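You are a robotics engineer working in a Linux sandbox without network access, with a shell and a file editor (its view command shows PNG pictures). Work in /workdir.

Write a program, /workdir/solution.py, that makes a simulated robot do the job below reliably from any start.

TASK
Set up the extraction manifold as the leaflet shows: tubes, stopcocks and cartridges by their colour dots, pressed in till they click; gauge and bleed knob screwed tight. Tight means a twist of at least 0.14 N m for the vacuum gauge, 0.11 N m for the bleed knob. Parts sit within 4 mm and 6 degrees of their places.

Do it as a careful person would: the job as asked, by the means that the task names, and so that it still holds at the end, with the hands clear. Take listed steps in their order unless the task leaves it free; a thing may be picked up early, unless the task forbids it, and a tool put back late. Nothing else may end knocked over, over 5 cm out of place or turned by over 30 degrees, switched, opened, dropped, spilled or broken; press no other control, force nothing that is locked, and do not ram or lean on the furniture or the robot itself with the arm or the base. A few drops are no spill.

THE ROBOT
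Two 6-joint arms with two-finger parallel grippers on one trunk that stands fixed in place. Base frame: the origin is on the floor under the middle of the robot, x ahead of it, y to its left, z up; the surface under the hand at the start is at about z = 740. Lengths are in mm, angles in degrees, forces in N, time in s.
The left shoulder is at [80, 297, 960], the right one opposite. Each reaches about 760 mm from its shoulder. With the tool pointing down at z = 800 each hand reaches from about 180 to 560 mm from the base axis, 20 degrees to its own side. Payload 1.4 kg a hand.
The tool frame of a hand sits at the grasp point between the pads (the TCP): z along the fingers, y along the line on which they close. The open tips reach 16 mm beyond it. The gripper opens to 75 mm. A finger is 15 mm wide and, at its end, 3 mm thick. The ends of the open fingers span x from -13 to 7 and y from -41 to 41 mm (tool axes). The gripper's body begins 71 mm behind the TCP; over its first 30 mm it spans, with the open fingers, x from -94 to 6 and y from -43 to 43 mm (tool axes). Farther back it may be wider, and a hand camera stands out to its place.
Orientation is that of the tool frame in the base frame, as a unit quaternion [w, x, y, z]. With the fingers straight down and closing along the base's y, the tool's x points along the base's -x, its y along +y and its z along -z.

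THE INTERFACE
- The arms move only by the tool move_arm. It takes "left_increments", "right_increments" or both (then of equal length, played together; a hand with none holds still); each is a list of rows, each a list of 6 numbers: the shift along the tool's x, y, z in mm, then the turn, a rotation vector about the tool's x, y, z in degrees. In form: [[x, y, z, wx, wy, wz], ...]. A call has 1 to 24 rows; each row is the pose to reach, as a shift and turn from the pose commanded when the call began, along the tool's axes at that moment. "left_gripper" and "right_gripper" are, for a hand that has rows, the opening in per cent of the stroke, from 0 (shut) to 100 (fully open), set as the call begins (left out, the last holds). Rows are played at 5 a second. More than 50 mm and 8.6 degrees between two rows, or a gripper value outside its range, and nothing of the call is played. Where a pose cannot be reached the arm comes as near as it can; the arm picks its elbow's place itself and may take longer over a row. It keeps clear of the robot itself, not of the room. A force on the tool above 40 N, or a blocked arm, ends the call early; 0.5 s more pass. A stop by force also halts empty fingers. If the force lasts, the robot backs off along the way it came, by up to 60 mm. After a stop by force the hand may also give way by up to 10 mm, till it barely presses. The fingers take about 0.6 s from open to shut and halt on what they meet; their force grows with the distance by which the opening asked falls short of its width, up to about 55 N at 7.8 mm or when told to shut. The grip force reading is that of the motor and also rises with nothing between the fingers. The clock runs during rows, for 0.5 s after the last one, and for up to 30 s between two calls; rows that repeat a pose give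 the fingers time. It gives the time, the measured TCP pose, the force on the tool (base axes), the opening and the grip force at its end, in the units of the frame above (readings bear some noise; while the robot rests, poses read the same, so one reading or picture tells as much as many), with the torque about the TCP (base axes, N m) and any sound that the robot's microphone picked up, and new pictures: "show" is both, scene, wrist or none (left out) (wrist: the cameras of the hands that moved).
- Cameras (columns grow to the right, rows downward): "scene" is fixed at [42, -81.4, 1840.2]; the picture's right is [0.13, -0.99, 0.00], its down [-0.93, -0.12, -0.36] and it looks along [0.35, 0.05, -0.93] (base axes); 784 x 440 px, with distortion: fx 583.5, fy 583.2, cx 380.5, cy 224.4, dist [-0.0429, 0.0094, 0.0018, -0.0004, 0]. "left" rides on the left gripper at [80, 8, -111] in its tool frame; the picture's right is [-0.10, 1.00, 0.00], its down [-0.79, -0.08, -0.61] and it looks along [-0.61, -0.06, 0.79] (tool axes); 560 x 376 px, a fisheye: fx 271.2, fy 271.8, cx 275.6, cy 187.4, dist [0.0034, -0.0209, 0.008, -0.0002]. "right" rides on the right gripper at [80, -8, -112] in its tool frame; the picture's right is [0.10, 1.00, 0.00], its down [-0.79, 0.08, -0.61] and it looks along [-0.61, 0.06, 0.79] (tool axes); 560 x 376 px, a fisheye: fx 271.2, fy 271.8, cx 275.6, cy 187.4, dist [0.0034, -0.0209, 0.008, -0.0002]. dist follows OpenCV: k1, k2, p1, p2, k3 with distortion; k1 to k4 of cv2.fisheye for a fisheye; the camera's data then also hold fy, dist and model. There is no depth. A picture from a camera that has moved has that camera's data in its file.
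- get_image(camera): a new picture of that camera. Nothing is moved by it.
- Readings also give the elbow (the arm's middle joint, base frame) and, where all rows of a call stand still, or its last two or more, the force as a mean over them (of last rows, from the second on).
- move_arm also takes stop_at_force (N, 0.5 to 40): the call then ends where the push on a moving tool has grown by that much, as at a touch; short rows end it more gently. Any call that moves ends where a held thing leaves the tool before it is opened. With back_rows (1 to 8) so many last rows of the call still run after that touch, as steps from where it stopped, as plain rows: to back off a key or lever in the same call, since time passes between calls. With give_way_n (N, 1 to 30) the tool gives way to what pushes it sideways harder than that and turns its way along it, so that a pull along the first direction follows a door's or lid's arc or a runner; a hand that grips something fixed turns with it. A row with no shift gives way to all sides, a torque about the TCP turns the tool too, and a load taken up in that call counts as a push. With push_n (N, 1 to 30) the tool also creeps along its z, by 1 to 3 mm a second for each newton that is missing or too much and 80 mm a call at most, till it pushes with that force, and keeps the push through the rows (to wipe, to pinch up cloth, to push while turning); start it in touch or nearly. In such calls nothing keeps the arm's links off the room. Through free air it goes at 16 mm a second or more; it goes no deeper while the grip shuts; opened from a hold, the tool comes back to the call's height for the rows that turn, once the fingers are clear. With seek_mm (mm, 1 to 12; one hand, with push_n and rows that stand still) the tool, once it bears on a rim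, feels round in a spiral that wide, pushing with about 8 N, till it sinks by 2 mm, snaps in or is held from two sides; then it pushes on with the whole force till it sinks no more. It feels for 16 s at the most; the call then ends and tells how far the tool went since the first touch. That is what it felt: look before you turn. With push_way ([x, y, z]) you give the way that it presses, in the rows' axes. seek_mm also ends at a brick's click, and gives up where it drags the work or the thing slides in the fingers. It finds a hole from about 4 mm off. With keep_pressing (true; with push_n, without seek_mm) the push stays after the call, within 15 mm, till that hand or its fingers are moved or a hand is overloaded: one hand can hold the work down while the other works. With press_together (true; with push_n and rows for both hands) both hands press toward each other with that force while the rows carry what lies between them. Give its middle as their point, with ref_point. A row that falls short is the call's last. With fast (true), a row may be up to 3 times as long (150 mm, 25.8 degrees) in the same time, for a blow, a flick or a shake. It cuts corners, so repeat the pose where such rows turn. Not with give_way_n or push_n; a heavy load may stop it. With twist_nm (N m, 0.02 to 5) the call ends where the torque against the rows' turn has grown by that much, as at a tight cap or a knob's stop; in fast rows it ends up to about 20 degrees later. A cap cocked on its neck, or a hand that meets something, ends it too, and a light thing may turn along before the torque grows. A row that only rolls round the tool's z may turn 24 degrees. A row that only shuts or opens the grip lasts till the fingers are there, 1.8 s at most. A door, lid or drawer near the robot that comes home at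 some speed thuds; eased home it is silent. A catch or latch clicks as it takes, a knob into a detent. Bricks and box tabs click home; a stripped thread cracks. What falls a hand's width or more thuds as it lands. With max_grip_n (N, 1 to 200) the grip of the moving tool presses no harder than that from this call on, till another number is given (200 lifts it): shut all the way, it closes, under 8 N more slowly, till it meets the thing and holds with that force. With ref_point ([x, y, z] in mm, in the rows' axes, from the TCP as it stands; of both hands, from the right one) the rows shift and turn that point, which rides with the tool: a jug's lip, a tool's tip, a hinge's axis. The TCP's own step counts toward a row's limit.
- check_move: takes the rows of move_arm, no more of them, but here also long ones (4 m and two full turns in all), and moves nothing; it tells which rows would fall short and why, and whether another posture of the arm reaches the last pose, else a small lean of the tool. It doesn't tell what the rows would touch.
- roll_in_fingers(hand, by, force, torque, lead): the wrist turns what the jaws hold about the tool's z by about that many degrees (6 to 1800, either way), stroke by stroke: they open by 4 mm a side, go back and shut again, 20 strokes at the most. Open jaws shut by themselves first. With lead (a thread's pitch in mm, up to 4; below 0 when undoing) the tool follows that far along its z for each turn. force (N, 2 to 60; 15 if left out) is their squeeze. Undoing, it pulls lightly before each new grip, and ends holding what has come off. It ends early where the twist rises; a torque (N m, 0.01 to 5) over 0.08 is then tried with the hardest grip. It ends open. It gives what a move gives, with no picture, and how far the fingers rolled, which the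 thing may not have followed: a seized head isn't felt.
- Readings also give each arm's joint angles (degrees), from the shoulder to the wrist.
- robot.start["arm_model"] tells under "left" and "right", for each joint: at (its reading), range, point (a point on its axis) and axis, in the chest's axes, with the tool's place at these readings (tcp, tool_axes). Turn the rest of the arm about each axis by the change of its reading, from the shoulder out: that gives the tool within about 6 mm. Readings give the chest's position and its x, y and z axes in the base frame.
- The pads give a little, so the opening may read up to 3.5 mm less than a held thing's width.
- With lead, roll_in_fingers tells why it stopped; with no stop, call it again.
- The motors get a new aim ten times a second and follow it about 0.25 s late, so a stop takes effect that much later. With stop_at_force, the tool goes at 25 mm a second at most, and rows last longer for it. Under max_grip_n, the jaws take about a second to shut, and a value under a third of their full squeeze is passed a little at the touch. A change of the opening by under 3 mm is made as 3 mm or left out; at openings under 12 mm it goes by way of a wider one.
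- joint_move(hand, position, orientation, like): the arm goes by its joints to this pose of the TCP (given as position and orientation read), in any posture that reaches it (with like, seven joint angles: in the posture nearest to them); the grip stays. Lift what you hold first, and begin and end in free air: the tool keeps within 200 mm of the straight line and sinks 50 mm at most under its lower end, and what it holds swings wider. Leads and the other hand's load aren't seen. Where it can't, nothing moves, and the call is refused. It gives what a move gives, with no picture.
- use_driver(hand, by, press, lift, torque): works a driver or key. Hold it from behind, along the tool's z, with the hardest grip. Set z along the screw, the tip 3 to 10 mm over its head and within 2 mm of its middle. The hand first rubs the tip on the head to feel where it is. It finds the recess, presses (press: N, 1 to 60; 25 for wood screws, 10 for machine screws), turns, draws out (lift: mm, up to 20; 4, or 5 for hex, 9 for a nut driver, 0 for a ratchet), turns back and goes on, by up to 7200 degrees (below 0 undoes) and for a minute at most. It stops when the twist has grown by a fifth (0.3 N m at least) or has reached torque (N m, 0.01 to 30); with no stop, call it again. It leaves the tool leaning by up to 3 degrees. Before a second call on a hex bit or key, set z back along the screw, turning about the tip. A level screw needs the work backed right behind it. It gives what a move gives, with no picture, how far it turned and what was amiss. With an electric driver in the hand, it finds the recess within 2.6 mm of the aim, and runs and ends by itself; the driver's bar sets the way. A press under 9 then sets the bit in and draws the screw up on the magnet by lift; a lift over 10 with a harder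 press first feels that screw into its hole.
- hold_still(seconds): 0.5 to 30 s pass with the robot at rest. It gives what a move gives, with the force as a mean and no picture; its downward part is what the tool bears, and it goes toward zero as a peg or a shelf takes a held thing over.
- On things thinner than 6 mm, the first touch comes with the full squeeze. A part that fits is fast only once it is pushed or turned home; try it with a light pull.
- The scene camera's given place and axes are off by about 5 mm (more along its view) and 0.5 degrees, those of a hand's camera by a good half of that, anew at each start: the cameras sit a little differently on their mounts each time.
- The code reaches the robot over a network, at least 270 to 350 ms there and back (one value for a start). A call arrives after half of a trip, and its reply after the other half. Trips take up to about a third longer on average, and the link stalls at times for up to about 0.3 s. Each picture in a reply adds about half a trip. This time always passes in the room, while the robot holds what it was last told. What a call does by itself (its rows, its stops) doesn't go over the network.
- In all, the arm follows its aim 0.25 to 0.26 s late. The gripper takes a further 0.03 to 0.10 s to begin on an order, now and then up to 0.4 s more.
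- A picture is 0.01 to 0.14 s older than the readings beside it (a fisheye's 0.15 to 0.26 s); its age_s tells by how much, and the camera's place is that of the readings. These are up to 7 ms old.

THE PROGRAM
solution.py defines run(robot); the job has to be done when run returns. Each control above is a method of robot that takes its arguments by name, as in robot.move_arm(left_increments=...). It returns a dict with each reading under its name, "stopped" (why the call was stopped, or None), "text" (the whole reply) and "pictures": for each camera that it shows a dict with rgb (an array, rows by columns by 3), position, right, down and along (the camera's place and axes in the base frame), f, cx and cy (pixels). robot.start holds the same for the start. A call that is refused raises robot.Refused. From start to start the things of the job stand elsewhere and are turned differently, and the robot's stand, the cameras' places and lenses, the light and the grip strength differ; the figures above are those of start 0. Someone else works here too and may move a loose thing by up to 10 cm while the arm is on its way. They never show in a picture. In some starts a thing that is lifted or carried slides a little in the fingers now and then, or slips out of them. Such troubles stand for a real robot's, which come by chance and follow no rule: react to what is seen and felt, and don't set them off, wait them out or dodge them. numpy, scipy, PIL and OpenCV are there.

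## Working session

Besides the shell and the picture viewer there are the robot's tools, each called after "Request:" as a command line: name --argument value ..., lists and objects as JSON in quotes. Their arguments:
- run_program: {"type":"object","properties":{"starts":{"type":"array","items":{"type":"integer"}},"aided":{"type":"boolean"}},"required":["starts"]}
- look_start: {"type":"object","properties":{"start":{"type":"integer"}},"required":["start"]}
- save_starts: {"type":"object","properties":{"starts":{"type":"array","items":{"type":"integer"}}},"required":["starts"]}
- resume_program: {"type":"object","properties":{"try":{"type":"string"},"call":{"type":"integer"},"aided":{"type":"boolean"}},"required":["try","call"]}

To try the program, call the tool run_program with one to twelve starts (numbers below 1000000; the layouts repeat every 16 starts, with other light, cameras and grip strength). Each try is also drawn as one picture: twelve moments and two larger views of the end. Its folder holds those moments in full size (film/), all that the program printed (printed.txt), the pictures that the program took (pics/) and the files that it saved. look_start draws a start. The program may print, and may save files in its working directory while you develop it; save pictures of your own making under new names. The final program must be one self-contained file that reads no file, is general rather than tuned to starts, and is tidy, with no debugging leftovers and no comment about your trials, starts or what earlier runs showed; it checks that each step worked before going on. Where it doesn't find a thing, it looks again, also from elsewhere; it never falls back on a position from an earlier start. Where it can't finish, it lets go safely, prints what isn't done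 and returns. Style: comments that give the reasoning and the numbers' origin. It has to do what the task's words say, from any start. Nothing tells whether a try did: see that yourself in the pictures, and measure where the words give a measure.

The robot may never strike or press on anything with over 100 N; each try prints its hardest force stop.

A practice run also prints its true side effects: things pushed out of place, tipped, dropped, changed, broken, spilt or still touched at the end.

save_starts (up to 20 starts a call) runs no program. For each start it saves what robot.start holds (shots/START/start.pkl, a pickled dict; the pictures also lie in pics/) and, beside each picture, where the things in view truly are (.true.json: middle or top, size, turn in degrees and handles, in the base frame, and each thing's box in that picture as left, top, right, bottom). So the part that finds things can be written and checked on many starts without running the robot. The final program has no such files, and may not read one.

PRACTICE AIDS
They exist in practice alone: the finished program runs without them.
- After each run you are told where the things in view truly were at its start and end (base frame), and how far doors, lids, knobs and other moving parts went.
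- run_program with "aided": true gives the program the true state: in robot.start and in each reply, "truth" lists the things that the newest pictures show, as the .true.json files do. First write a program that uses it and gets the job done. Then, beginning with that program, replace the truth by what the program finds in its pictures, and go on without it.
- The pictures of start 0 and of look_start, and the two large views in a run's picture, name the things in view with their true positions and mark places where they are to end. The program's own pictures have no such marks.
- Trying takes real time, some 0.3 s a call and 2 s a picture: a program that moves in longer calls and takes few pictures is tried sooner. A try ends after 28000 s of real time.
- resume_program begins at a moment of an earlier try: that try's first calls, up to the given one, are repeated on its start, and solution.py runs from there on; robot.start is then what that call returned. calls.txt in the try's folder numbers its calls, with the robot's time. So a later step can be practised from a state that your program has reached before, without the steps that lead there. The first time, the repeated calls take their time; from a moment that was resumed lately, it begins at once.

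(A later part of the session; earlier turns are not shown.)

```bash
cd /workdir; wc -l src/*.py; ls dev; cat src/a_base.py src/b_shapes.py src/b_things.py
```

```text
   103 src/a_base.py
   119 src/b_shapes.py
   150 src/b_things.py
   299 src/c_vision.py
   129 src/d_arm.py
    58 src/e_world.py
   388 src/f_plan.py
   228 src/g_belief.py
   284 src/h_scout.py
   207 src/i_hands.py
   163 src/j_job.py
  2128 total
ba0.py
ba1.pkl
ba1.py
ba2.py
bag.py
bodyrows.pkl
cams4.pkl
dry.py
ed.py
ex1.py
ex2.py
ex3.py
ex4.py
full0.pkl
full1.pkl
full10.pkl
full11.pkl
full12.pkl
full13.pkl
full14.pkl
full15.pkl
full2.pkl
full3.pkl
full4.pkl
full5.pkl
full6.pkl
full7.pkl
full8.pkl
full9.pkl
harness.py
kin.py
lay.py
lay0.pkl
lay1.pkl
lay10.pkl
lay11.pkl
lay12.pkl
lay13.pkl
lay14.pkl
lay15.pkl
lay2.pkl
lay3.pkl
lay4.pkl
lay5.pkl
lay6.pkl
lay7.pkl
lay8.pkl
lay9.pkl
lib.py
logrobot.py
m1.py
m2.py
mk.sh
mo.py
o1.txt
o2.txt
obs0.pkl
obs1.pkl
rp.py
src_old1
sub.py
t1.py
t10.py
t11.py
t12.py
t13.py
t14.py
t15.py
t16.py
t17.py
t18.py
t19.py
t2.py
t20.py
t21.py
t22.py
t23.py
t24.py
t25.py
t26.py
t27.py
t3.py
t30.py
t31.py
t4.py
t5.py
t6.py
t7.py
t8.py
t9.py
tl.py
tr.sh
x1.py
x2.py
x3.py
x4.py
x5.py
x6.py
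x7.py
x8.py
"""Sets up the extraction manifold with two arms.

Every thing has a model: edges that the cameras match, and solids that the hands keep clear of.
A hand's picture gives the true place of that hand among the things, so each grip and each
insertion is aimed from a picture taken just before it. Lengths are in mm, angles in degrees.
"""
import contextlib
import functools
import itertools
from types import SimpleNamespace

import cv2
import numpy as np
from scipy.ndimage import minimum_filter
from scipy.optimize import linear_sum_assignment
from scipy.sparse.csgraph import dijkstra
from scipy.spatial.transform import Rotation

BENCH = 740.0
HANDS = ('left', 'right')
EX, EY, EZ = np.eye(3)


class Trouble(Exception):
    """A step that did not work out."""


class Impasse(Trouble):
    """A step that will not work out by trying it again at once."""


# ---------------------------------------------------------------- poses

def turn(axis, angle):
    """Rotation matrix about the axis 0, 1 or 2. This and the next two also work on arrays."""
    c, s = np.cos(np.radians(angle)), np.sin(np.radians(angle))
    i, j = (axis + 1) % 3, (axis + 2) % 3
    matrix = np.zeros(np.shape(angle) + (3, 3))
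    matrix[..., axis, axis] = 1
    matrix[..., i, i] = matrix[..., j, j] = c
    matrix[..., i, j], matrix[..., j, i] = -s, s
    return matrix


def pose(place=(0, 0, 0), axes=np.eye(3)):
    matrix = np.zeros((np.shape(place)[:-1] or axes.shape[:-2]) + (4, 4))
    matrix[..., :3, :3], matrix[..., :3, 3], matrix[..., 3, 3] = axes, place, 1
    return matrix


def spun(axis, angle, place=(0, 0, 0)):
    return pose(place, turn(axis, angle))


def inverse(T):
    return pose(-T[:3, :3].T @ T[:3, 3], T[:3, :3].T)


def apply(T, points):
    return np.asarray(points, float) @ T[:3, :3].T + T[:3, 3]


def from_row(row):
    """Pose of a shift and a rotation vector, as in a row of move_arm."""
    return pose(row[:3], Rotation.from_rotvec(row[3:], degrees=True).as_matrix())


def to_row(T):
    return np.r_[T[:3, 3], Rotation.from_matrix(T[:3, :3]).as_rotvec(degrees=True)]


def nudged(T, row):
    """A pose shifted, and turned about its own origin, by a row in the base's axes."""
    return pose(T[:3, 3] + row[:3], from_row(row)[:3, :3] @ T[:3, :3])


def apart(A, B):
    """Distance and angle between two poses."""
    row = to_row(inverse(A) @ B)
    return np.linalg.norm(row[:3]), np.linalg.norm(row[3:])


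def unit(v):
    return v / (np.linalg.norm(v, axis=-1, keepdims=True) + 1e-12)


def heading(v):
    return np.degrees(np.arctan2(v[1], v[0]))


def angle_between(a, b):
    return np.degrees(np.arccos(np.clip(unit(a) @ unit(b), -1, 1)))


def raised(T, height):
    return pose((0, 0, height)) @ T


def tool_pose(place, azimuth, lean):
    """Fingers down, closing level, their tips swung forward by lean toward the azimuth."""
    return pose(place, turn(2, azimuth) @ turn(1, 180 - lean))


# ---------------------------------------------------------------- edges and solids

# An edge sample: its point, its direction, the way to its inner side, the change of colour on
# stepping inside, a face that must look at the camera, one that must not, how squarely the first
# must, and whether the change may as well be the other way (shiny metal, unknown background).
POINT, ALONG, INWARD, TINT, SHOWN, TURNED = (slice(k, k + 3) for k in range(0, 18, 3))
LEAST, EITHER = 18, 19
NONE = np.zeros(3)
LIGHT = np.ones(3) / 3
# Apart from LIGHT the tints sum to nothing, so they don't care how bright the background is.
TINTS = {'red': (0.8, -0.4, -0.4), 'yellow': (0.45, 0.3, -0.75), 'green': (-0.7, 1, -0.3),
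         'blue': (-0.5, -0.3, 0.8), 'purple': (0.2, -1, 0.8), 'grey': (-0.5, -0.35, -0.15),
         'orange': (0.7, -0.1, -0.6), 'teal': (-1, 0.6, 0.4), 'brass': (0.5, 0.2, -0.7)}


def samples(points, along, inward, tint, shown=EZ, turned=NONE, least=0.15):
    columns = [np.broadcast_to(np.array(v, float), np.shape(points))
               for v in (points, along, inward, tint, shown, turned)]
    return np.column_stack(columns + [np.full(len(points), least), np.zeros(len(points))])


def line(start, end, inward, tint, step=10, **faces):
    start, end = np.array(start, float), np.array(end, float)
    count = max(2, round(np.linalg.norm(end - start) / step))
    points = start + (end - start) * ((np.arange(count) + 0.5) / count)[:, None]
    return samples(points, unit(end - start), inward, tint, **faces)


def spokes(count, phase=0.0):
    angles = (np.arange(count) + phase) * 2 * np.pi / count
    return np.column_stack([np.cos(angles), np.sin(angles), 0 * angles])


def ring(centre, radius, tint, count=12, shown=EZ):
    """The outline of a flat dot or hole."""
    out = spokes(count)
    return samples(centre + radius * out, np.cross(EZ, out), -out, tint, shown)


def frame(x, y, z, tint, centre=(0, 0), skyline=True, step=10):
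    """The outline of a level rectangle; as a skyline, only where no side face shows beside it."""
    half, centre = np.array([x, y, 0.0]), np.array([*centre, z], float)
    return np.vstack([line(centre + half * (out - side), centre + half * (out + side), -out, tint, step,
                           turned=out * skyline) for out, side in ((EX, EY), (-EX, EY), (EY, EX), (-EY, EX))])


def skirt(x, y, z, tint, centre=(0, 0), sides=(EX, -EX, EY, -EY)):
    """The lower edges of a box's side faces."""
    half, centre = np.array([x, y, 0.0]), np.array([*centre, z], float)
    return np.vstack([line(centre + half * (out - np.cross(EZ, out)), centre + half * (out + np.cross(EZ, out)),
                           EZ, tint, shown=out) for out in sides])


def barrel(radius, low, high, tint, ends='bb', count=3):
    """A cylinder round z: its two flanks, and its ends as a band's border (b), free (f) or unseen."""
    out, edges = spokes(20), []
    for z, way in itertools.product(low + (high - low) * (np.arange(count) + 0.5) / count, (0.5, -0.5)):
        edges.append(samples(radius * out + z * EZ, EZ, -out, tint, spokes(20, way), spokes(20, -way), 0))
    out = spokes(14 if radius < 9 else 26)
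    for z, way, end in ((low, -EZ, ends[0]), (high, EZ, ends[1])):
        rim = radius * out + z * EZ, np.cross(EZ, out)
        if end in 'bf':
            edges.append(samples(*rim, -way, tint, out, way * (end == 'f'), 0.2))
        if end == 'f':
            edges.append(samples(*rim, -out, tint, way, out, 0))
    return np.vstack(edges)


def either(edges):
    edges[:, EITHER] = 1
    return edges


def moved(T, edges):
    edges = edges.copy()
    for part in (POINT, ALONG, INWARD, SHOWN, TURNED):
        edges[:, part] = edges[:, part] @ T[:3, :3].T
    edges[:, POINT] += T[:3, 3]
    return edges


def block(x, y, z, rounded=0.0):
    """A solid from its three ranges: its pose, half sizes and the radius of its upright edges."""
    ranges = np.array([x, y, z], float)
    return pose(ranges.mean(1)), np.ptp(ranges, axis=1) / 2, rounded


def rod(radius, low, high, x=0.0, y=0.0):
    return block((x - radius, x + radius), (y - radius, y + radius), (low, high), radius)


class Solids:
    """A set of placed solids that tells how far points are from it."""

    def __init__(self, solids):
        self.poses = np.array([s[0] for s in solids]).reshape(-1, 4, 4)
        self.halves = np.array([s[1] for s in solids]).reshape(-1, 3)
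        self.rounds = np.array([s[2] for s in solids])
        extent = np.einsum('mij,mj->mi', np.abs(self.poses[:, :3, :3]), self.halves)
        self.low, self.high = self.poses[:, :3, 3] - extent, self.poses[:, :3, 3] + extent

    def distance(self, points, within):
        """Distance of each point, below 0 inside; exact only up to `within`."""
        result = np.full(len(points), float(within))
        near = ((self.low < points.max(0) + within) & (self.high > points.min(0) - within)).all(1)
        for m in np.flatnonzero(near):
            close = np.flatnonzero(((points > self.low[m] - within) & (points < self.high[m] + within)).all(1))
            if len(close):
                over = np.abs((points[close] - self.poses[m, :3, 3]) @ self.poses[m, :3, :3]) - self.halves[m]
                a, b = over[:, 0] + self.rounds[m], over[:, 1] + self.rounds[m]
                a, b = outside(a, b) - self.rounds[m], over[:, 2]
                result[close] = np.minimum(result[close], outside(a, b))
        return result


def outside(a, b):
    return np.hypot(np.maximum(a, 0), np.maximum(b, 0)) + np.minimum(np.maximum(a, b), 0)


# ---------------------------------------------------------------- the kit

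# Frames: x runs from the red dot to the grey one, dots and levers face -y, z = 0 is the foot.
# The sizes were measured on the kit with the cameras.
COLOURS = ('red', 'yellow', 'green', 'blue', 'purple')
PORTS = dict(zip(COLOURS + ('grey',), 36 * (np.arange(6) - 2.5)))
TANK_FLOOR, TANK_RIM, BLOCK_TOP, RACK_TOP, LID_UNDER, LID_TOP, TRAY_TOP = 10, 122, 32, 60, 20, 42, 30
LID_HEIGHT = 104
VALVE_HOLES = {'gauge': (-32, -93.3), 'knob': (32, -93.3)}
# Rows of the tray: their y, the height of a part's foot in them, and the radius of their holes.
TRAY_ROWS = {'tube': (48, 4, 8.8), 'cartridge': (0, 4, 8.8), 'stopcock': (-48, 22, 2.6)}
TRAY_X = 42 * (np.arange(6) - 2.5)
# The coloured band of a part: its radius, and the heights between which it lies.
BANDS = {'tube': (8.1, 78.2, 96), 'cartridge': (7.8, 44.4, 64), 'stopcock': (5.9, 26, 34.7)}
# Parts that are the same at any spin about their axis.
SPINNING = ('tube', 'cartridge', 'plug', 'gauge', 'knob')


def tank_shape():
    teal, centre = np.array(TINTS['teal']), (0, -79.7)
    edges = [frame(118.3, 45.2, TANK_RIM, teal, skyline=False), frame(111, 38, TANK_RIM, -teal, skyline=False),
             frame(56.3, 34.6, BLOCK_TOP, LIGHT, centre, step=7), skirt(56.3, 34.6, 1, LIGHT, centre, (EX, -EX, -EY)),
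             ring((*VALVE_HOLES['gauge'], BLOCK_TOP), 6.5, -LIGHT), ring((*VALVE_HOLES['knob'], BLOCK_TOP), 4, -LIGHT)]
    glass = [block((-118.3, 118.3), y, (0, TANK_RIM)) for y in ((-45.2, -38), (38, 45.2))]
    glass += [block(x, (-45.2, 45.2), (0, TANK_RIM)) for x in ((-118.3, -111), (111, 118.3))]
    solids = [block((-56.3, 56.3), (-114.3, -45), (0, BLOCK_TOP)), block((56, 86), (-85, -74), (10, 22))]
    return edges, solids, glass


def rack_shape():
    edges = [frame(109, 36.3, RACK_TOP, LIGHT), skirt(109, 36.3, 0, LIGHT, sides=(EX, -EX))]
    for colour, x in PORTS.items():
        edges += [ring((x, -24.2, RACK_TOP), 6.7, TINTS[colour], 10), ring((x, 0, RACK_TOP), 8.5, -LIGHT, 10)]
    return edges, [block((-109, 109), (-36, 36), (0, RACK_TOP)), block((-3, 3), (-15, 15), (RACK_TOP, 108))], []


def lid_shape():
    edges = [frame(122, 48, 30, LIGHT), skirt(122, 48, LID_UNDER, LIGHT), frame(109, 12.2, LID_TOP, (-0.6, -0.6, 1.3))]
    for colour, x in PORTS.items():
        edges += [ring((x, -29.2, 30), 7.6, TINTS[colour], 10), ring((x, 0, LID_TOP), 2.8, -LIGHT, 8)]
    solids = [block((-122, 122), (-48, 48), (LID_UNDER, 30)), block((-109, 109), (-12, 12), (30, LID_TOP))]
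    return edges, solids, [block((-109, 109), (-36, 36), (0, LID_UNDER))]


def tray_shape():
    return [frame(128, 70, TRAY_TOP, LIGHT, skyline=False)], [block((-128, 128), (-70, 70), (0, TRAY_TOP))], []


def stand_shape():
    edges = [frame(65, 28, 15, LIGHT, skyline=False, step=7), ring((-32, 0, 15), 7, -LIGHT), ring((32, 0, 15), 4.4, -LIGHT)]
    return edges, [block((-65, 65), (-28, 28), (0, 15))], []


def leaflet_shape():
    sheet = spun(0, 60, (0, 0, 3))
    edges = [line((-211, 0, 0), (211, 0, 0), EY, LIGHT)]
    edges += [line((x, 0, 0), (x, 150, 0), -np.sign(x) * EX, LIGHT) for x in (-211, 211)]
    board = block((-211, 211), (0, 350), (-30, 0))
    return [moved(sheet, np.vstack(edges))], [(sheet @ board[0], *board[1:]), block((-211, 211), (0, 160), (0, 6))], []


def tube_shape(colour=None):
    edges = [barrel(8.1, 40, 100, LIGHT, '-f'), barrel(8.1, 8, 40, LIGHT, '--')]
    if colour:
        edges.append(barrel(*BANDS['tube'], TINTS[colour]))
    return edges, [], [rod(8, 0, 100)]


def cartridge_shape(colour=None):
    edges = [barrel(10.5, 72.5, 74, LIGHT, '-f', 1), barrel(7.7, 11, 44, LIGHT, '--', 5), barrel(2, 0, 8, LIGHT, 'f-', 2)]
    if colour:
        edges.append(barrel(*BANDS['cartridge'], TINTS[colour]))
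    return edges, [rod(7.8, 9, 73), rod(10.5, 72.5, 74), rod(2, 0, 9)], []


def stopcock_shape(colour=None):
    edges = [ring((0, 0, 35), 2.7, -LIGHT, 8)]
    if colour:
        tint, faces = TINTS[colour], dict(step=4, shown=-EY, least=-0.3)
        edges += [barrel(*BANDS['stopcock'], tint, 'bf', 2), line((0, -15, 10), (0, -10, 10), EZ, tint, 4, least=-1)]
        edges += [line((x, y, 11), (x, y, 24), -x * EX, tint, **faces) for x, y in ((-1.5, -14), (1.5, -14))]
    return edges, [rod(6, 8, 35), rod(2, 0, 8), block((-3.5, 3.5), (-15, 0), (10, 25))], []


def plug_shape():
    return [ring((0, 0, 26), 5.7, LIGHT), barrel(5.7, 8, 25, -LIGHT, 'b-', 2)], [rod(5.7, 8, 26), rod(2, 0, 8)], []


def gauge_shape():
    edges = [ring((0, 0, 39.6), 20.7, LIGHT, 28), either(barrel(21, 18, 39.6, LIGHT, 'ff')),
             barrel(6, 0, 10, TINTS['brass'], 'f-', 2), barrel(8, 10, 18, TINTS['brass'], '-b', 2)]
    return edges, [rod(21, 18, 40), rod(9, 10, 18), rod(6, 0, 10)], []


def knob_shape():
    edges = [barrel(13, 14, 28, TINTS['orange'], 'ff'), barrel(3.8, 0, 6, TINTS['brass'], 'f-', 1),
             ring((0, 0, 13.5), 6, (-1, 0.7, 0.3), 14, -EZ)]
    return edges, [rod(13, 14, 28), rod(3.6, 0, 14)], []


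SHAPES = dict(tank=tank_shape, rack=rack_shape, lid=lid_shape, tray=tray_shape, stand=stand_shape,
              leaflet=leaflet_shape, tube=tube_shape, cartridge=cartridge_shape, stopcock=stopcock_shape,
              plug=plug_shape, gauge=gauge_shape, knob=knob_shape)


def on_side(radius, middle, slant=0.0):
    return spun(1, 90 - slant, (0, 0, radius)) @ pose((0, 0, -middle))


# The ways in which a thing can rest on the bench; those not named only stand.
RESTS = {'gauge': [pose(), on_side(21, 29), spun(1, 180, (0, 0, 40))],
         'knob': [pose(), on_side(13, 21), spun(1, 180, (0, 0, 28)), on_side(14.7, 21, 33)],
         'cartridge': [on_side(9.1, 41, 2.5)], 'tube': [on_side(8, 50)],
         'stopcock': [on_side(6, 21) @ spun(2, roll) for roll in (-15, -90, -165)], 'plug': [on_side(5.7, 17)]}


class Thing:
    """A part of the kit and what is known of it."""

    def __init__(self, kind, colour=None):
        self.kind = kind
        self.pose = None
        self.seat, self.depth = None, 0.0
        self.holder = None
        self.astray = self.vouched = self.done = False
        self.paint(colour)

    def paint(self, colour):
        self.colour = colour
        self.name = f'{colour} {self.kind}' if colour else self.kind
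        edges, self.opaque, self.clear = SHAPES[self.kind](*[colour] * (self.kind in TRAY_ROWS))
        self.edges = np.vstack(edges)

    def solids(self, at=None, clear=True):
        at = self.pose if at is None else at
        return [(at @ T, half, rounded) for T, half, rounded in self.opaque + self.clear * clear]

    def marks(self):
        """Points of the thing by whose colour it can be picked out of a picture."""
        if self.kind in ('rack', 'lid'):
            y, z = (-24.2, RACK_TOP) if self.kind == 'rack' else (-29.2, 30)
            return [((PORTS[colour], y, z), colour) for colour in ('red', 'green', 'purple')]
        if self.kind in BANDS:
            return [((0, 0, np.mean(BANDS[self.kind][1:])), self.colour)]
        return dict(tank=[((0, -41.6, TANK_RIM), 'teal'), ((0, 41.6, TANK_RIM), 'teal')],
                    tray=[((105, 20, TRAY_TOP), 'pale')], stand=[((0, 0, 15), 'pale')],
                    leaflet=[((0, 5, 12), 'pale')], plug=[((0, 0, 17), 'pale')],
                    gauge=[((0, 0, 39), 'pale'), ((0, 0, 8), 'yellow')], knob=[((0, 0, 21), 'orange')])[self.kind]
```

```bash
cd /workdir; cat src/f_plan.py
```

```text
# ---------------------------------------------------------------- planning grips

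# Round parts: the width between the pads, the width to open for, and places to hold them: the
# height in the part, how far beyond the TCP it lies (the tips end at 16), and a cost.
ROUND_GRIPS = {'tube': (16, 16, ((90, 7, 0), (93, 9, 1), (70, 5, 2), (88, 11, 3), (50, 11, 4))),
               'cartridge': (15.6, 21, ((45, 6, 0), (36, 8, 1), (70, 4, 4), (45, 11, 3), (58, 11, 4), (25, 11, 4),
                                        (45, 13, 6), (65, 13, 7))),
               'stopcock': (12, 12, ((29, 7, 0), (31, 11, 3))), 'plug': (11.4, 11.4, ((20, 9, 0), (21, 12, 3))),
               'gauge': (42, 42, ((30, 4, 0), (30, 9, 1), (37, 4, 2), (34, 11, 3))),
               'knob': (26, 26, ((22, 8, 0), (25, 9, 1), (22, 11, 2), (18, 11, 3)))}
# The fingers open by twice the hand's usual miss on each side, at the least.
SLACK = 3.0
# Costs rank plans by their risk: an easy carry has about 7, and a stop on the way adds this much.
STOPOVER = 12.0


@functools.cache
def grips(kind):
    """All grips on a kind of thing, each with the tool's pose in the thing's frame.

    Grips that differ only by a spin of a round thing share their key.
    """
    if kind == 'rack':
        rows = [(azimuth, lean, 0, 0, 97, 4, width, width, 8 * (width > 6) + abs(lean - 15) / 30)
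                for azimuth, width in ((90, 6), (270, 6), (0, 30), (180, 30)) for lean in range(-20, 56, 5)]
    elif kind == 'lid':
        rows = [(azimuth, lean, 0, x, 32 + tip_drop(lean, 9), 9, 24, 24, (x / 12) ** 2 + abs(lean) / 15)
                for azimuth in (0, 180) for lean in range(-20, 56, 5) for x in (0, -12, 12, -24, 24)]
    else:
        width, span, places = ROUND_GRIPS[kind]
        rows = [(azimuth, lean, tilt, 0, height, beyond, width, span + abs(tilt) / 3,
                 cost + min(abs(lean - 20) / 15, 4) + abs(tilt) / 4)
                for lean in range(-180, 180, 5) for height, beyond, cost in places
                for tilt in (range(-30, 31, 10) if kind in VALVE_HOLES and abs(lean) < 75 else [0])
                for azimuth in range(0, 360, 10)]
    azimuth, lean, tilt, x, height, beyond, width, span, cost = np.array(rows, float).T
    axes = turn(2, azimuth) @ turn(0, tilt) @ turn(1, 180 - lean)
    key = np.arange(len(rows)) // (36 if kind in SPINNING else 1)
    return SimpleNamespace(frame=pose(np.column_stack([x, 0 * x, height]), axes) @ pose(np.outer(-beyond, EZ)),
                           lean=lean, tilt=tilt, height=height, width=width, span=span, cost=cost, key=key)


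def tip_drop(lean, beyond):
    """How far the tips' lowest corner is under a point on the tool's axis."""
    return 7.5 * abs(np.sin(np.radians(lean))) + (16 - beyond) * np.cos(np.radians(lean))


def clearance(hand, joints, gap, solids, load=None, within=25.0):
    """How far the arm, and the balls of its load in the tool's frame, are from the solids."""
    frames = links(hand, joints)
    parts = [(frames[6], part) for part in (*hand_balls(hand, round(gap)), load) if part is not None]
    for T, part in parts + [(frames[k], part) for k, part in ARM_BALLS.items()]:
        gaps = solids.distance(apply(T, part[:, :3]), max(within, 0) + part[:, 3].max() + 1)
        within = min(within, (gaps - part[:, 3]).min())
    return within


def rough_clearance(hand, poses, gaps, solids):
    """The same for many tool poses at once, from the hand's corners alone."""
    corners = [(7.5, 2.7, 16), (-7, 2.7, 16), (7.5, 13, -24), (-39, 13, -24), (-23, 6.5, -4), (-58, 26, -47), (7.5, 26, -47)]
    fixed = [(x, y, z, 3) for x in (-94, -44, 6) for y in (-43, 0, 43) for z in (-62, -92) if x == -94 or y and z == -62]
    fixed = np.array(fixed + [(-OFFSET, 0, -180, 38), (84, -8 * SIDE[hand], -117, 26)])
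    fingers = corners + np.outer(gaps / 2, EY)[:, None]
    points = np.concatenate([fingers, fingers * (1, -1, 1), np.tile(fixed[:, :3], (len(poses), 1, 1))], 1)
    points = points @ poses[:, :3, :3].transpose(0, 2, 1) + poses[:, None, :3, 3]
    radii = np.r_[np.zeros(2 * len(corners)), fixed[:, 3]]
    return np.min([(solids.distance(points[:, some].reshape(-1, 3), 8 + radii[some].max()).reshape(len(poses), -1)
                    - radii[some]).min(1) for some in (radii < 5, radii > 5)], 0).clip(max=8)


def strain(joints):
    """A cost for postures near the joints' ends or with the elbow nearly straight."""
    twisted = np.abs(joints[..., 5]) + np.abs(joints[..., 4] - 90)
    return 4 * (np.maximum(0, 1 - leeway(joints) / 20) ** 2).sum(-1) + twisted / 60


def tightness(room):
    return 20 / (np.maximum(room, -1.9) + 2)


class Site:
    """A pose in which a thing is taken or put, and the grips that a hand can use there.

    The pose is given in the frame of the seat, if there is one; the thing sits `depth` deep in it.
    """

    def __init__(self, world, thing, seat, local, depth=0.0):
        self.thing, self.seat, self.local, self.depth = thing, seat, local, depth
        self.at, self.lift = self.place(), max(depth + 15, 30)
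        self.others, self.own = world.obstacles([thing]), Solids(thing.solids(self.at))
        self.table, self.bad_luck, self.guesses, self.checked = grips(thing.kind), world.bad_luck, {}, {}

    def place(self):
        return self.local if self.seat is None else self.seat.pose @ self.local

    def hover(self, frame):
        """The height over a grip from which the tips are well above the thing."""
        return max(self.lift, self.own.high[:, 2].max() + 14 - apply(self.at @ frame, (0, 0, 16))[2])

    def awkward(self, poses):
        return 8 * np.abs(poses[..., 2, 1]) + self.bad_luck(poses)

    def guess(self, hand):
        """A hopeful cost of each grip, from the joints and the hand's corners."""
        if hand not in self.guesses:
            _, slope, rise = (self.at[2, :3] @ self.table.frame[:, :3, :3]).T
            some = np.flatnonzero((rise < -0.25) & (np.abs(slope) < 0.52))
            poses = self.at @ self.table.frame[some]
            low, high = posture(hand, poses), posture(hand, raised(poses, self.lift))
            able = np.minimum(leeway(low), leeway(high)).min(1) > 3
            some, costs = some[able], np.full(len(slope), np.inf)
            if len(some):
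                room = rough_clearance(hand, poses[able], self.table.span[some] + 2 * SLACK, self.others)
                costs[some] = (np.where(room > 0.8, tightness(room), np.inf) + strain(low[able]) + strain(high[able]) / 2
                               + self.awkward(poses[able]) + self.table.cost[some] / 2)
            self.guesses[hand] = costs.reshape(self.table.key[-1] + 1, -1)
        return self.guesses[hand]

    def cost(self, hand, frame, gap, least=0.8):
        """The cost of the open hand's way straight down to a grip; endless if it has less room than asked."""
        heights = [height for height in (0, 8, 18, 30, 50, 75, 100) if height < self.hover(frame) - 4]
        way = posture(hand, pose(np.outer(heights + [self.hover(frame)], EZ)) @ self.at @ frame)
        room = 8.0 if leeway(way).min() > 1.5 + least else -np.inf
        for joints in way:
            if room < least or clearance(hand, joints, gap, self.own, within=2) < least:
                return np.inf
            room = clearance(hand, joints, gap, self.others, within=room)
        cost = tightness(room) + strain(way[0]) + strain(way[-1]) / 2 + self.awkward(self.at @ frame)
        return cost if room >= least else np.inf

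    def best(self, hand, key):
        """The cost and number of the best grip with this key."""
        if (hand, key) not in self.checked:
            guesses, best = self.guess(hand)[key], (np.inf, 0)
            for k in np.argsort(guesses)[:8]:
                if guesses[k] < best[0] - 0.5:
                    number = key * len(guesses) + k
                    cost = self.cost(hand, self.table.frame[number], self.table.span[number] + 2 * SLACK)
                    best = min(best, (cost + self.table.cost[number] / 2, number))
            self.checked[hand, key] = best
        return self.checked[hand, key]

    def opening(self, hand, frame, span):
        """As wide as the fingers can open here without coming much nearer to anything."""
        narrow = self.cost(hand, frame, span + 2 * SLACK, -1.5)
        wider = [span + 2 * slack for slack in (8, 6, 4.5)]
        return next((gap for gap in wider if self.cost(hand, frame, gap, -1.5) < narrow + 0.7), span + 2 * SLACK)

    def spin_for(self, hand, hold, span):
        """The cost and the spin of the best way to put the thing here as it now lies in the hand."""
        spins = spun(2, np.arange(0, 360 if self.thing.kind in SPINNING else 1, 5.0))
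        poses = self.at @ spins @ inverse(hold)
        joints, gap, best = posture(hand, poses), span + 2 * SLACK, (np.inf, 0)
        guesses = (tightness(rough_clearance(hand, poses, np.full(len(poses), gap), self.others)) + 1.5 * strain(joints)
                   + self.awkward(poses) + np.where(leeway(joints).min(1) > 0, 0, np.inf))
        for k in np.argsort(guesses):
            if guesses[k] < best[0] - 0.3:
                best = min(best, (self.cost(hand, spins[k] @ inverse(hold), gap, -1.5), k))
        return best[0], spins[best[1]]


def transfer(start, end):
    """The best way to carry a thing from one site to another in one grip: cost, hand, grip's number."""
    guesses = np.array([start.guess(hand).min(1) + end.guess(hand).min(1) for hand in HANDS])
    best = np.inf, HANDS[0], 0
    for count, cell in enumerate(np.argsort(guesses, axis=None)[:120]):
        # The longer the search has gone on, the more a grip must promise to be worth a check.
        if guesses.flat[cell] >= best[0] - count / 8:
            break
        hand, key = HANDS[cell // guesses.shape[1]], cell % guesses.shape[1]
        cost, number = start.best(hand, key)
        if cost < best[0]:
            best = min(best, (cost + end.best(hand, key)[0], hand, number))
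    return best


def best_stroke(site):
    """The grip from which a hand turns a valve part farthest: hand, tool's pose in the part, angle."""
    table, ranked = site.table, []
    usable = (table.lean % 10 == 0) & (np.abs(table.lean - 15) < 50) & (table.tilt == 0)
    for hand, key in itertools.product(HANDS, np.unique(table.key[usable & np.isin(table.height, (25, 30))])):
        costs, frames = site.guess(hand)[key].copy(), table.frame[table.key == key]
        gap = table.span[table.key == key][0] + 2 * SLACK
        for k in np.flatnonzero(np.isfinite(costs)):
            if clearance(hand, posture(hand, site.at @ frames[k]), gap, site.others, within=5) < 3.5:
                costs[k] = np.inf
        for k in np.flatnonzero(np.isfinite(costs)):
            worst = np.maximum.accumulate(costs[k - np.arange(15)])
            # Gripping and letting go take as long as turning by 60 degrees and back.
            merits = 100 * np.arange(15) / (np.arange(15) + 6) - 1.5 * worst - 20 * frames[k][2, 0] ** 2
            ranked.append((merits.max(), hand, frames[k], gap, 10 * merits.argmax()))
    for _, hand, frame_, gap, angle in sorted(ranked, key=lambda entry: -entry[0]):
        if angle >= 20 and np.isfinite(site.cost(hand, frame_, gap)):
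            return hand, frame_, angle
    raise Trouble(f'no hand can turn the {site.thing.name}')


# ---------------------------------------------------------------- planning ways

# All joints but the first, with the hand drawn in and high over everything on the bench.
TUCKED = (5, 100, 55, 90, 0)


def cheapest_chain(costs, true_cost, rounds):
    """The cheapest chain from node 0 to node 1. The costs are hopes: only promising legs are checked."""
    checked = set()
    for _ in range(rounds):
        before = dijkstra(costs, indices=1, return_predecessors=True)[1]
        if before[0] < 0:
            break
        chain = [0]
        while chain[-1] != 1:
            chain.append(before[chain[-1]])
        fresh = [leg for leg in zip(chain, chain[1:]) if leg not in checked]
        if not fresh:
            return chain
        for leg in fresh:
            checked.add(leg)
            costs[leg] = costs[leg[::-1]] = true_cost(*leg)
            if np.isinf(costs[leg]):
                break
    return None


def bench_room(world, thing):
    """A function that tells how far points of the bench are from other things and from its edges."""
    cells = np.stack(np.meshgrid(np.arange(*AREA[0], 4.0), np.arange(*AREA[1], 4.0), BENCH, indexing='ij'), -1)[:, :, 0]
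    solids = Solids([s for t in world.placed([thing]) for s in t.solids()])
    room = np.min([solids.distance(cells.reshape(-1, 3) + height * EZ, 70) for height in (5, 25)], 0)
    # The bench is known to reach a little beyond where things stood on it.
    inside = np.minimum(cells[..., :2] - world.borders[0], world.borders[1] - cells[..., :2]).min(-1)
    room = np.minimum(room.reshape(cells.shape[:2]), np.minimum(inside + 40, cells[..., 0] - 195))

    def lookup(points):
        index = np.clip(np.rint((points[..., :2] - cells[0, 0, :2]) / 4).astype(int), 0, np.array(room.shape) - 1)
        return room[index[..., 0], index[..., 1]]

    return lookup


def footprint(thing, at):
    points = skin(thing.solids(at))[:, :2]
    return points[np.unique(np.rint(points / 12), axis=0, return_index=True)[1]]


def free_holes(world, thing):
    """Sites in the holes of the tray, and for a tube of the rack, in which nothing stands."""
    rows = {'tube': ('tube', 'cartridge'), 'cartridge': ('tube', 'cartridge'), 'stopcock': ('stopcock',), 'plug': ('stopcock',)}
    holes = [(world.tray, (x, *TRAY_ROWS[row][:2]), TRAY_TOP) for row in rows.get(thing.kind, ())
             for x in TRAY_X[:5 + (row == 'stopcock')]]
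    holes += [(world.rack, (x, 0, 4), RACK_TOP) for x in PORTS.values() if thing.kind == 'tube']
    taken = np.array([t.pose[:3, 3] for t in world.placed()])
    return [Site(world, thing, seat, spun(2, angle, place), rim - place[2]) for seat, place, rim in holes
            if np.linalg.norm(taken - apply(seat.pose, place), axis=1).min() > 10
            for angle in ([0] if thing.kind in SPINNING else range(0, 360, 90))]


def free_spots(world, thing):
    """Sites on the open bench: handy for the one arm, for the other, for both, and near the thing."""
    room, sites = bench_room(world, thing), []
    spots = np.stack(np.meshgrid(np.arange(220, 600, 15.0), np.arange(-600, 600, 15.0), BENCH), -1).reshape(-1, 3)
    awkward = [np.abs(np.linalg.norm((spots - shoulder(hand))[:, :2], axis=1) - 360) for hand in HANDS]
    wishes = awkward + [2 * np.maximum(*awkward), np.minimum(*awkward) + np.linalg.norm(spots - thing.pose[:3, 3], axis=1)]
    for rest in RESTS.get(thing.kind, [pose()])[:2]:
        for angle in [0] if thing.kind in SPINNING and rest[2, 2] > 0.9 else range(0, 360, 30):
            free = room(spots[:, None, :2] + footprint(thing, spun(2, angle) @ rest)).min(1)
            for k in {np.argmin(wish + np.abs(spots[:, 1]) / 10 + 3000 / np.maximum(free, 0.1)) for wish in wishes}:
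                if free[k] > 12:
                    sites.append(Site(world, thing, None, spun(2, angle, spots[k]) @ rest))
    return sites


def route(world, start, goals):
    """The first leg of the best chain of carries to one of the goals: hand, grip's number, site."""
    legs = {}

    def true_cost(a, b):
        if b != 1 and (a, b) not in legs:
            legs[a, b] = transfer(sites[a], sites[b])
        return 1 if b == 1 else legs[a, b][0] + STOPOVER

    # Node 1 stands for all goals. Stopovers are only looked at if no single carry is good enough.
    for stopovers in (False, True):
        sites = [start, start] + goals
        if stopovers:
            sites += free_holes(world, start.thing) + (free_spots(world, start.thing) if start.seat is None else [])
        guesses = np.array([np.concatenate([site.guess(hand).min(1) for hand in HANDS]) for site in sites])
        costs = np.array([(guesses + row).min(1) for row in guesses]) + STOPOVER
        costs[1] = costs[:, 1] = [1 if site in goals else np.inf for site in sites]
        chain = cheapest_chain(costs, true_cost, 40)
        if chain and (stopovers or legs[0, chain[1]][0] < STOPOVER + 10):
            return *legs[0, chain[1]][1:], sites[chain[1]]
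    return None


def drag_grips():
    """Ways to pull the lid along the bench: the tool's pose in the lid, whether it hooks, a cost."""
    for azimuth, x, lean, tilt in itertools.product((0, 180), (0, -45, 45, -95, 95), range(-20, 51, 10), (0, -12, 12)):
        axes = turn(2, azimuth) @ turn(0, tilt) @ turn(1, 180 - lean)
        place = x, 0, 31.5 + tip_drop(lean, 9) + 0.28 * abs(tilt)
        yield pose(place, axes) @ pose((0, 0, -9)), False, abs(x) / 30 + abs(lean) / 15 + abs(tilt) / 2
    # Open fingers hook behind the bar with the corners on the camera's side, which reaches farthest.
    for azimuth, x, lean in itertools.product((90, -90), (0, -20, 20), range(0, 56, 5)):
        corner = x, np.sign(azimuth) * (17 + 9 * np.tan(np.radians(lean))), 33
        yield tool_pose(corner, azimuth, lean) @ pose((-7.5, 0, -16)), True, 1 + abs(x) / 10 + (lean / 16) ** 2


def best_drag(world, site):
    """A straight pull that brings the lid nearest to easy reach: hand, tool's pose in it, hook, shift."""
    room, foot = bench_room(world, site.thing), footprint(site.thing, site.at)
    least = min(10, room(foot).min() - 3)
    grid = np.stack(np.meshgrid(*[np.arange(-30, 31)] * 2, 0, indexing='ij'), -1)[:, :, 0]
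    shifts = 10 * grid @ site.at[:3, :3].T
    free = room(shifts[:, :, None, :2] + foot).min(2) > least
    radius = np.min([np.linalg.norm((site.at[:3, 3] + shifts - shoulder(hand))[..., :2], axis=2) for hand in HANDS], 0)
    # What is left to do from each place; a place that only leads on to a good one counts as good too.
    left = np.where(free, np.maximum(radius - 420, 0), np.inf)
    for _ in range(40):
        left = np.where(free, np.minimum(left, minimum_filter(left, 3) + 2), np.inf)
    rays = np.arange(1, 26)[:, None] * spokes(24)[:, None]
    cells = tuple(np.rint(rays[..., k] + 30).astype(int) for k in (0, 1))
    shifts, gains, ranked = 10 * rays @ site.at[:3, :3].T, left[30, 30] - left[cells], []
    for hand, (frame_, hook, cost) in itertools.product(HANDS, drag_grips()):
        gap = 60 if hook else 32
        if leeway(posture(hand, site.at @ frame_)).min() > 3 and np.isfinite(site.cost(hand, frame_, gap, 0.5)):
            joints = posture(hand, pose(shifts) @ site.at @ frame_)
            able = free[cells] & (leeway(joints).min(2) > 3)
            if hook:
                able &= unit(rays) @ unit(frame_[:3, 0] * (1, 1, 0)) > 0.95
            # A pull that misses the lid's middle tends to turn it.
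            lever = np.abs(np.cross(frame_[:3, 3], unit(rays))[..., 2])
            merits = np.where(np.logical_and.accumulate(able, 1), gains, -np.inf)
            for ray, k in enumerate(merits.argmax(1)):
                if merits[ray, k] > 10:
                    ranked.append((merits[ray, k] - 5 * cost - lever[ray, k] / 3, hand, frame_, hook, gap, shifts[ray, k]))
    for _, hand, frame_, hook, gap, shift in sorted(ranked, key=lambda entry: -entry[0]):
        way = posture(hand, pose(np.outer(np.linspace(0, 1, 12), shift)) @ site.at @ frame_)
        if all(clearance(hand, joints, gap, site.others, within=4) > 3 for joints in way):
            return hand, frame_, hook, shift
    return None


def sweep(hand, start, end):
    """About how far the hand's outermost points go, and how far it turns, between two postures."""
    tools = [links(hand, start + (end - start) * share)[6] for share in np.linspace(0, 1, 5)]
    corners = np.array([apply(T, [(0, 0, 16), (100, 0, -120), (-90, 0, -70)]) for T in tools])
    return (4 * np.linalg.norm(np.diff(corners, axis=0), axis=2).max(),
            4 * max(apart(A, B)[1] for A, B in zip(tools, tools[1:])))


def find_way(hand, start, end, gap, load, solids, opening=None):
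    """Postures that lead from one to the other in straight joint moves, clear of the solids.

    The shortest chain through a few postures above both ends is tried; a leg that comes too near
    to something is struck out. The margin shrinks toward the ends, to what they have themselves.
    The fingers take their new opening as the last leg begins.
    """
    def room(joints, gaps):
        return min(clearance(hand, joints, some, solids, load, 50) for some in gaps)

    def true_cost(a, b):
        length, share = sweep(hand, vias[a], vias[b])[0] + 1, 0.0
        while share < 1:
            joints = vias[a] + (vias[b] - vias[a]) * share
            place = links(hand, joints)[6][:3, 3]
            spare = room(joints, [gap] if b != 1 or opening is None else [opening] + [gap] * bool(share * length < 60))
            spare -= min(margin, *[own - 1 + growth * np.linalg.norm(place - T[:3, 3]) for T, own in ends])
            if spare < 0:
                return np.inf
            share += max(spare, 5) / length
        return costs[a, b]

    ends = [(links(hand, joints)[6], room(joints, [some])) for joints, some in ((start, gap), (end, opening or gap))]
    nodes = [np.r_[joints[0], TUCKED] for joints in (start, end)]
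    for (T, _), height, back in itertools.product(ends, (35, 70, 120, 180, 250), (0, 0.6, 1.5)):
        inward = unit((shoulder(hand) - T[:3, 3]) * (1, 1, 0))
        nodes.append(posture(hand, pose(height * (EZ + back * inward)) @ T))
    random = np.random.default_rng(0)
    for margin, growth, extra in ((22, 0.12, 0), (12, 0.12, 1), (5, 0.02, 2)):
        vias = np.vstack([nodes] + [nodes + random.normal(0, (6, 6, 6, 15, 15, 25), np.shape(nodes)) for _ in range(extra)])
        vias = np.vstack([start, end, np.clip(vias, LIMITS[:, 0] + 4, LIMITS[:, 1] - 4)])
        costs = np.linalg.norm((vias[:, None] - vias) * (8, 8, 7, 4, 3, 2), axis=2) + 30
        chain = cheapest_chain(costs, true_cost, 400)
        if chain:
            return vias[chain]
    raise Trouble('there is no free way for the arm')
```

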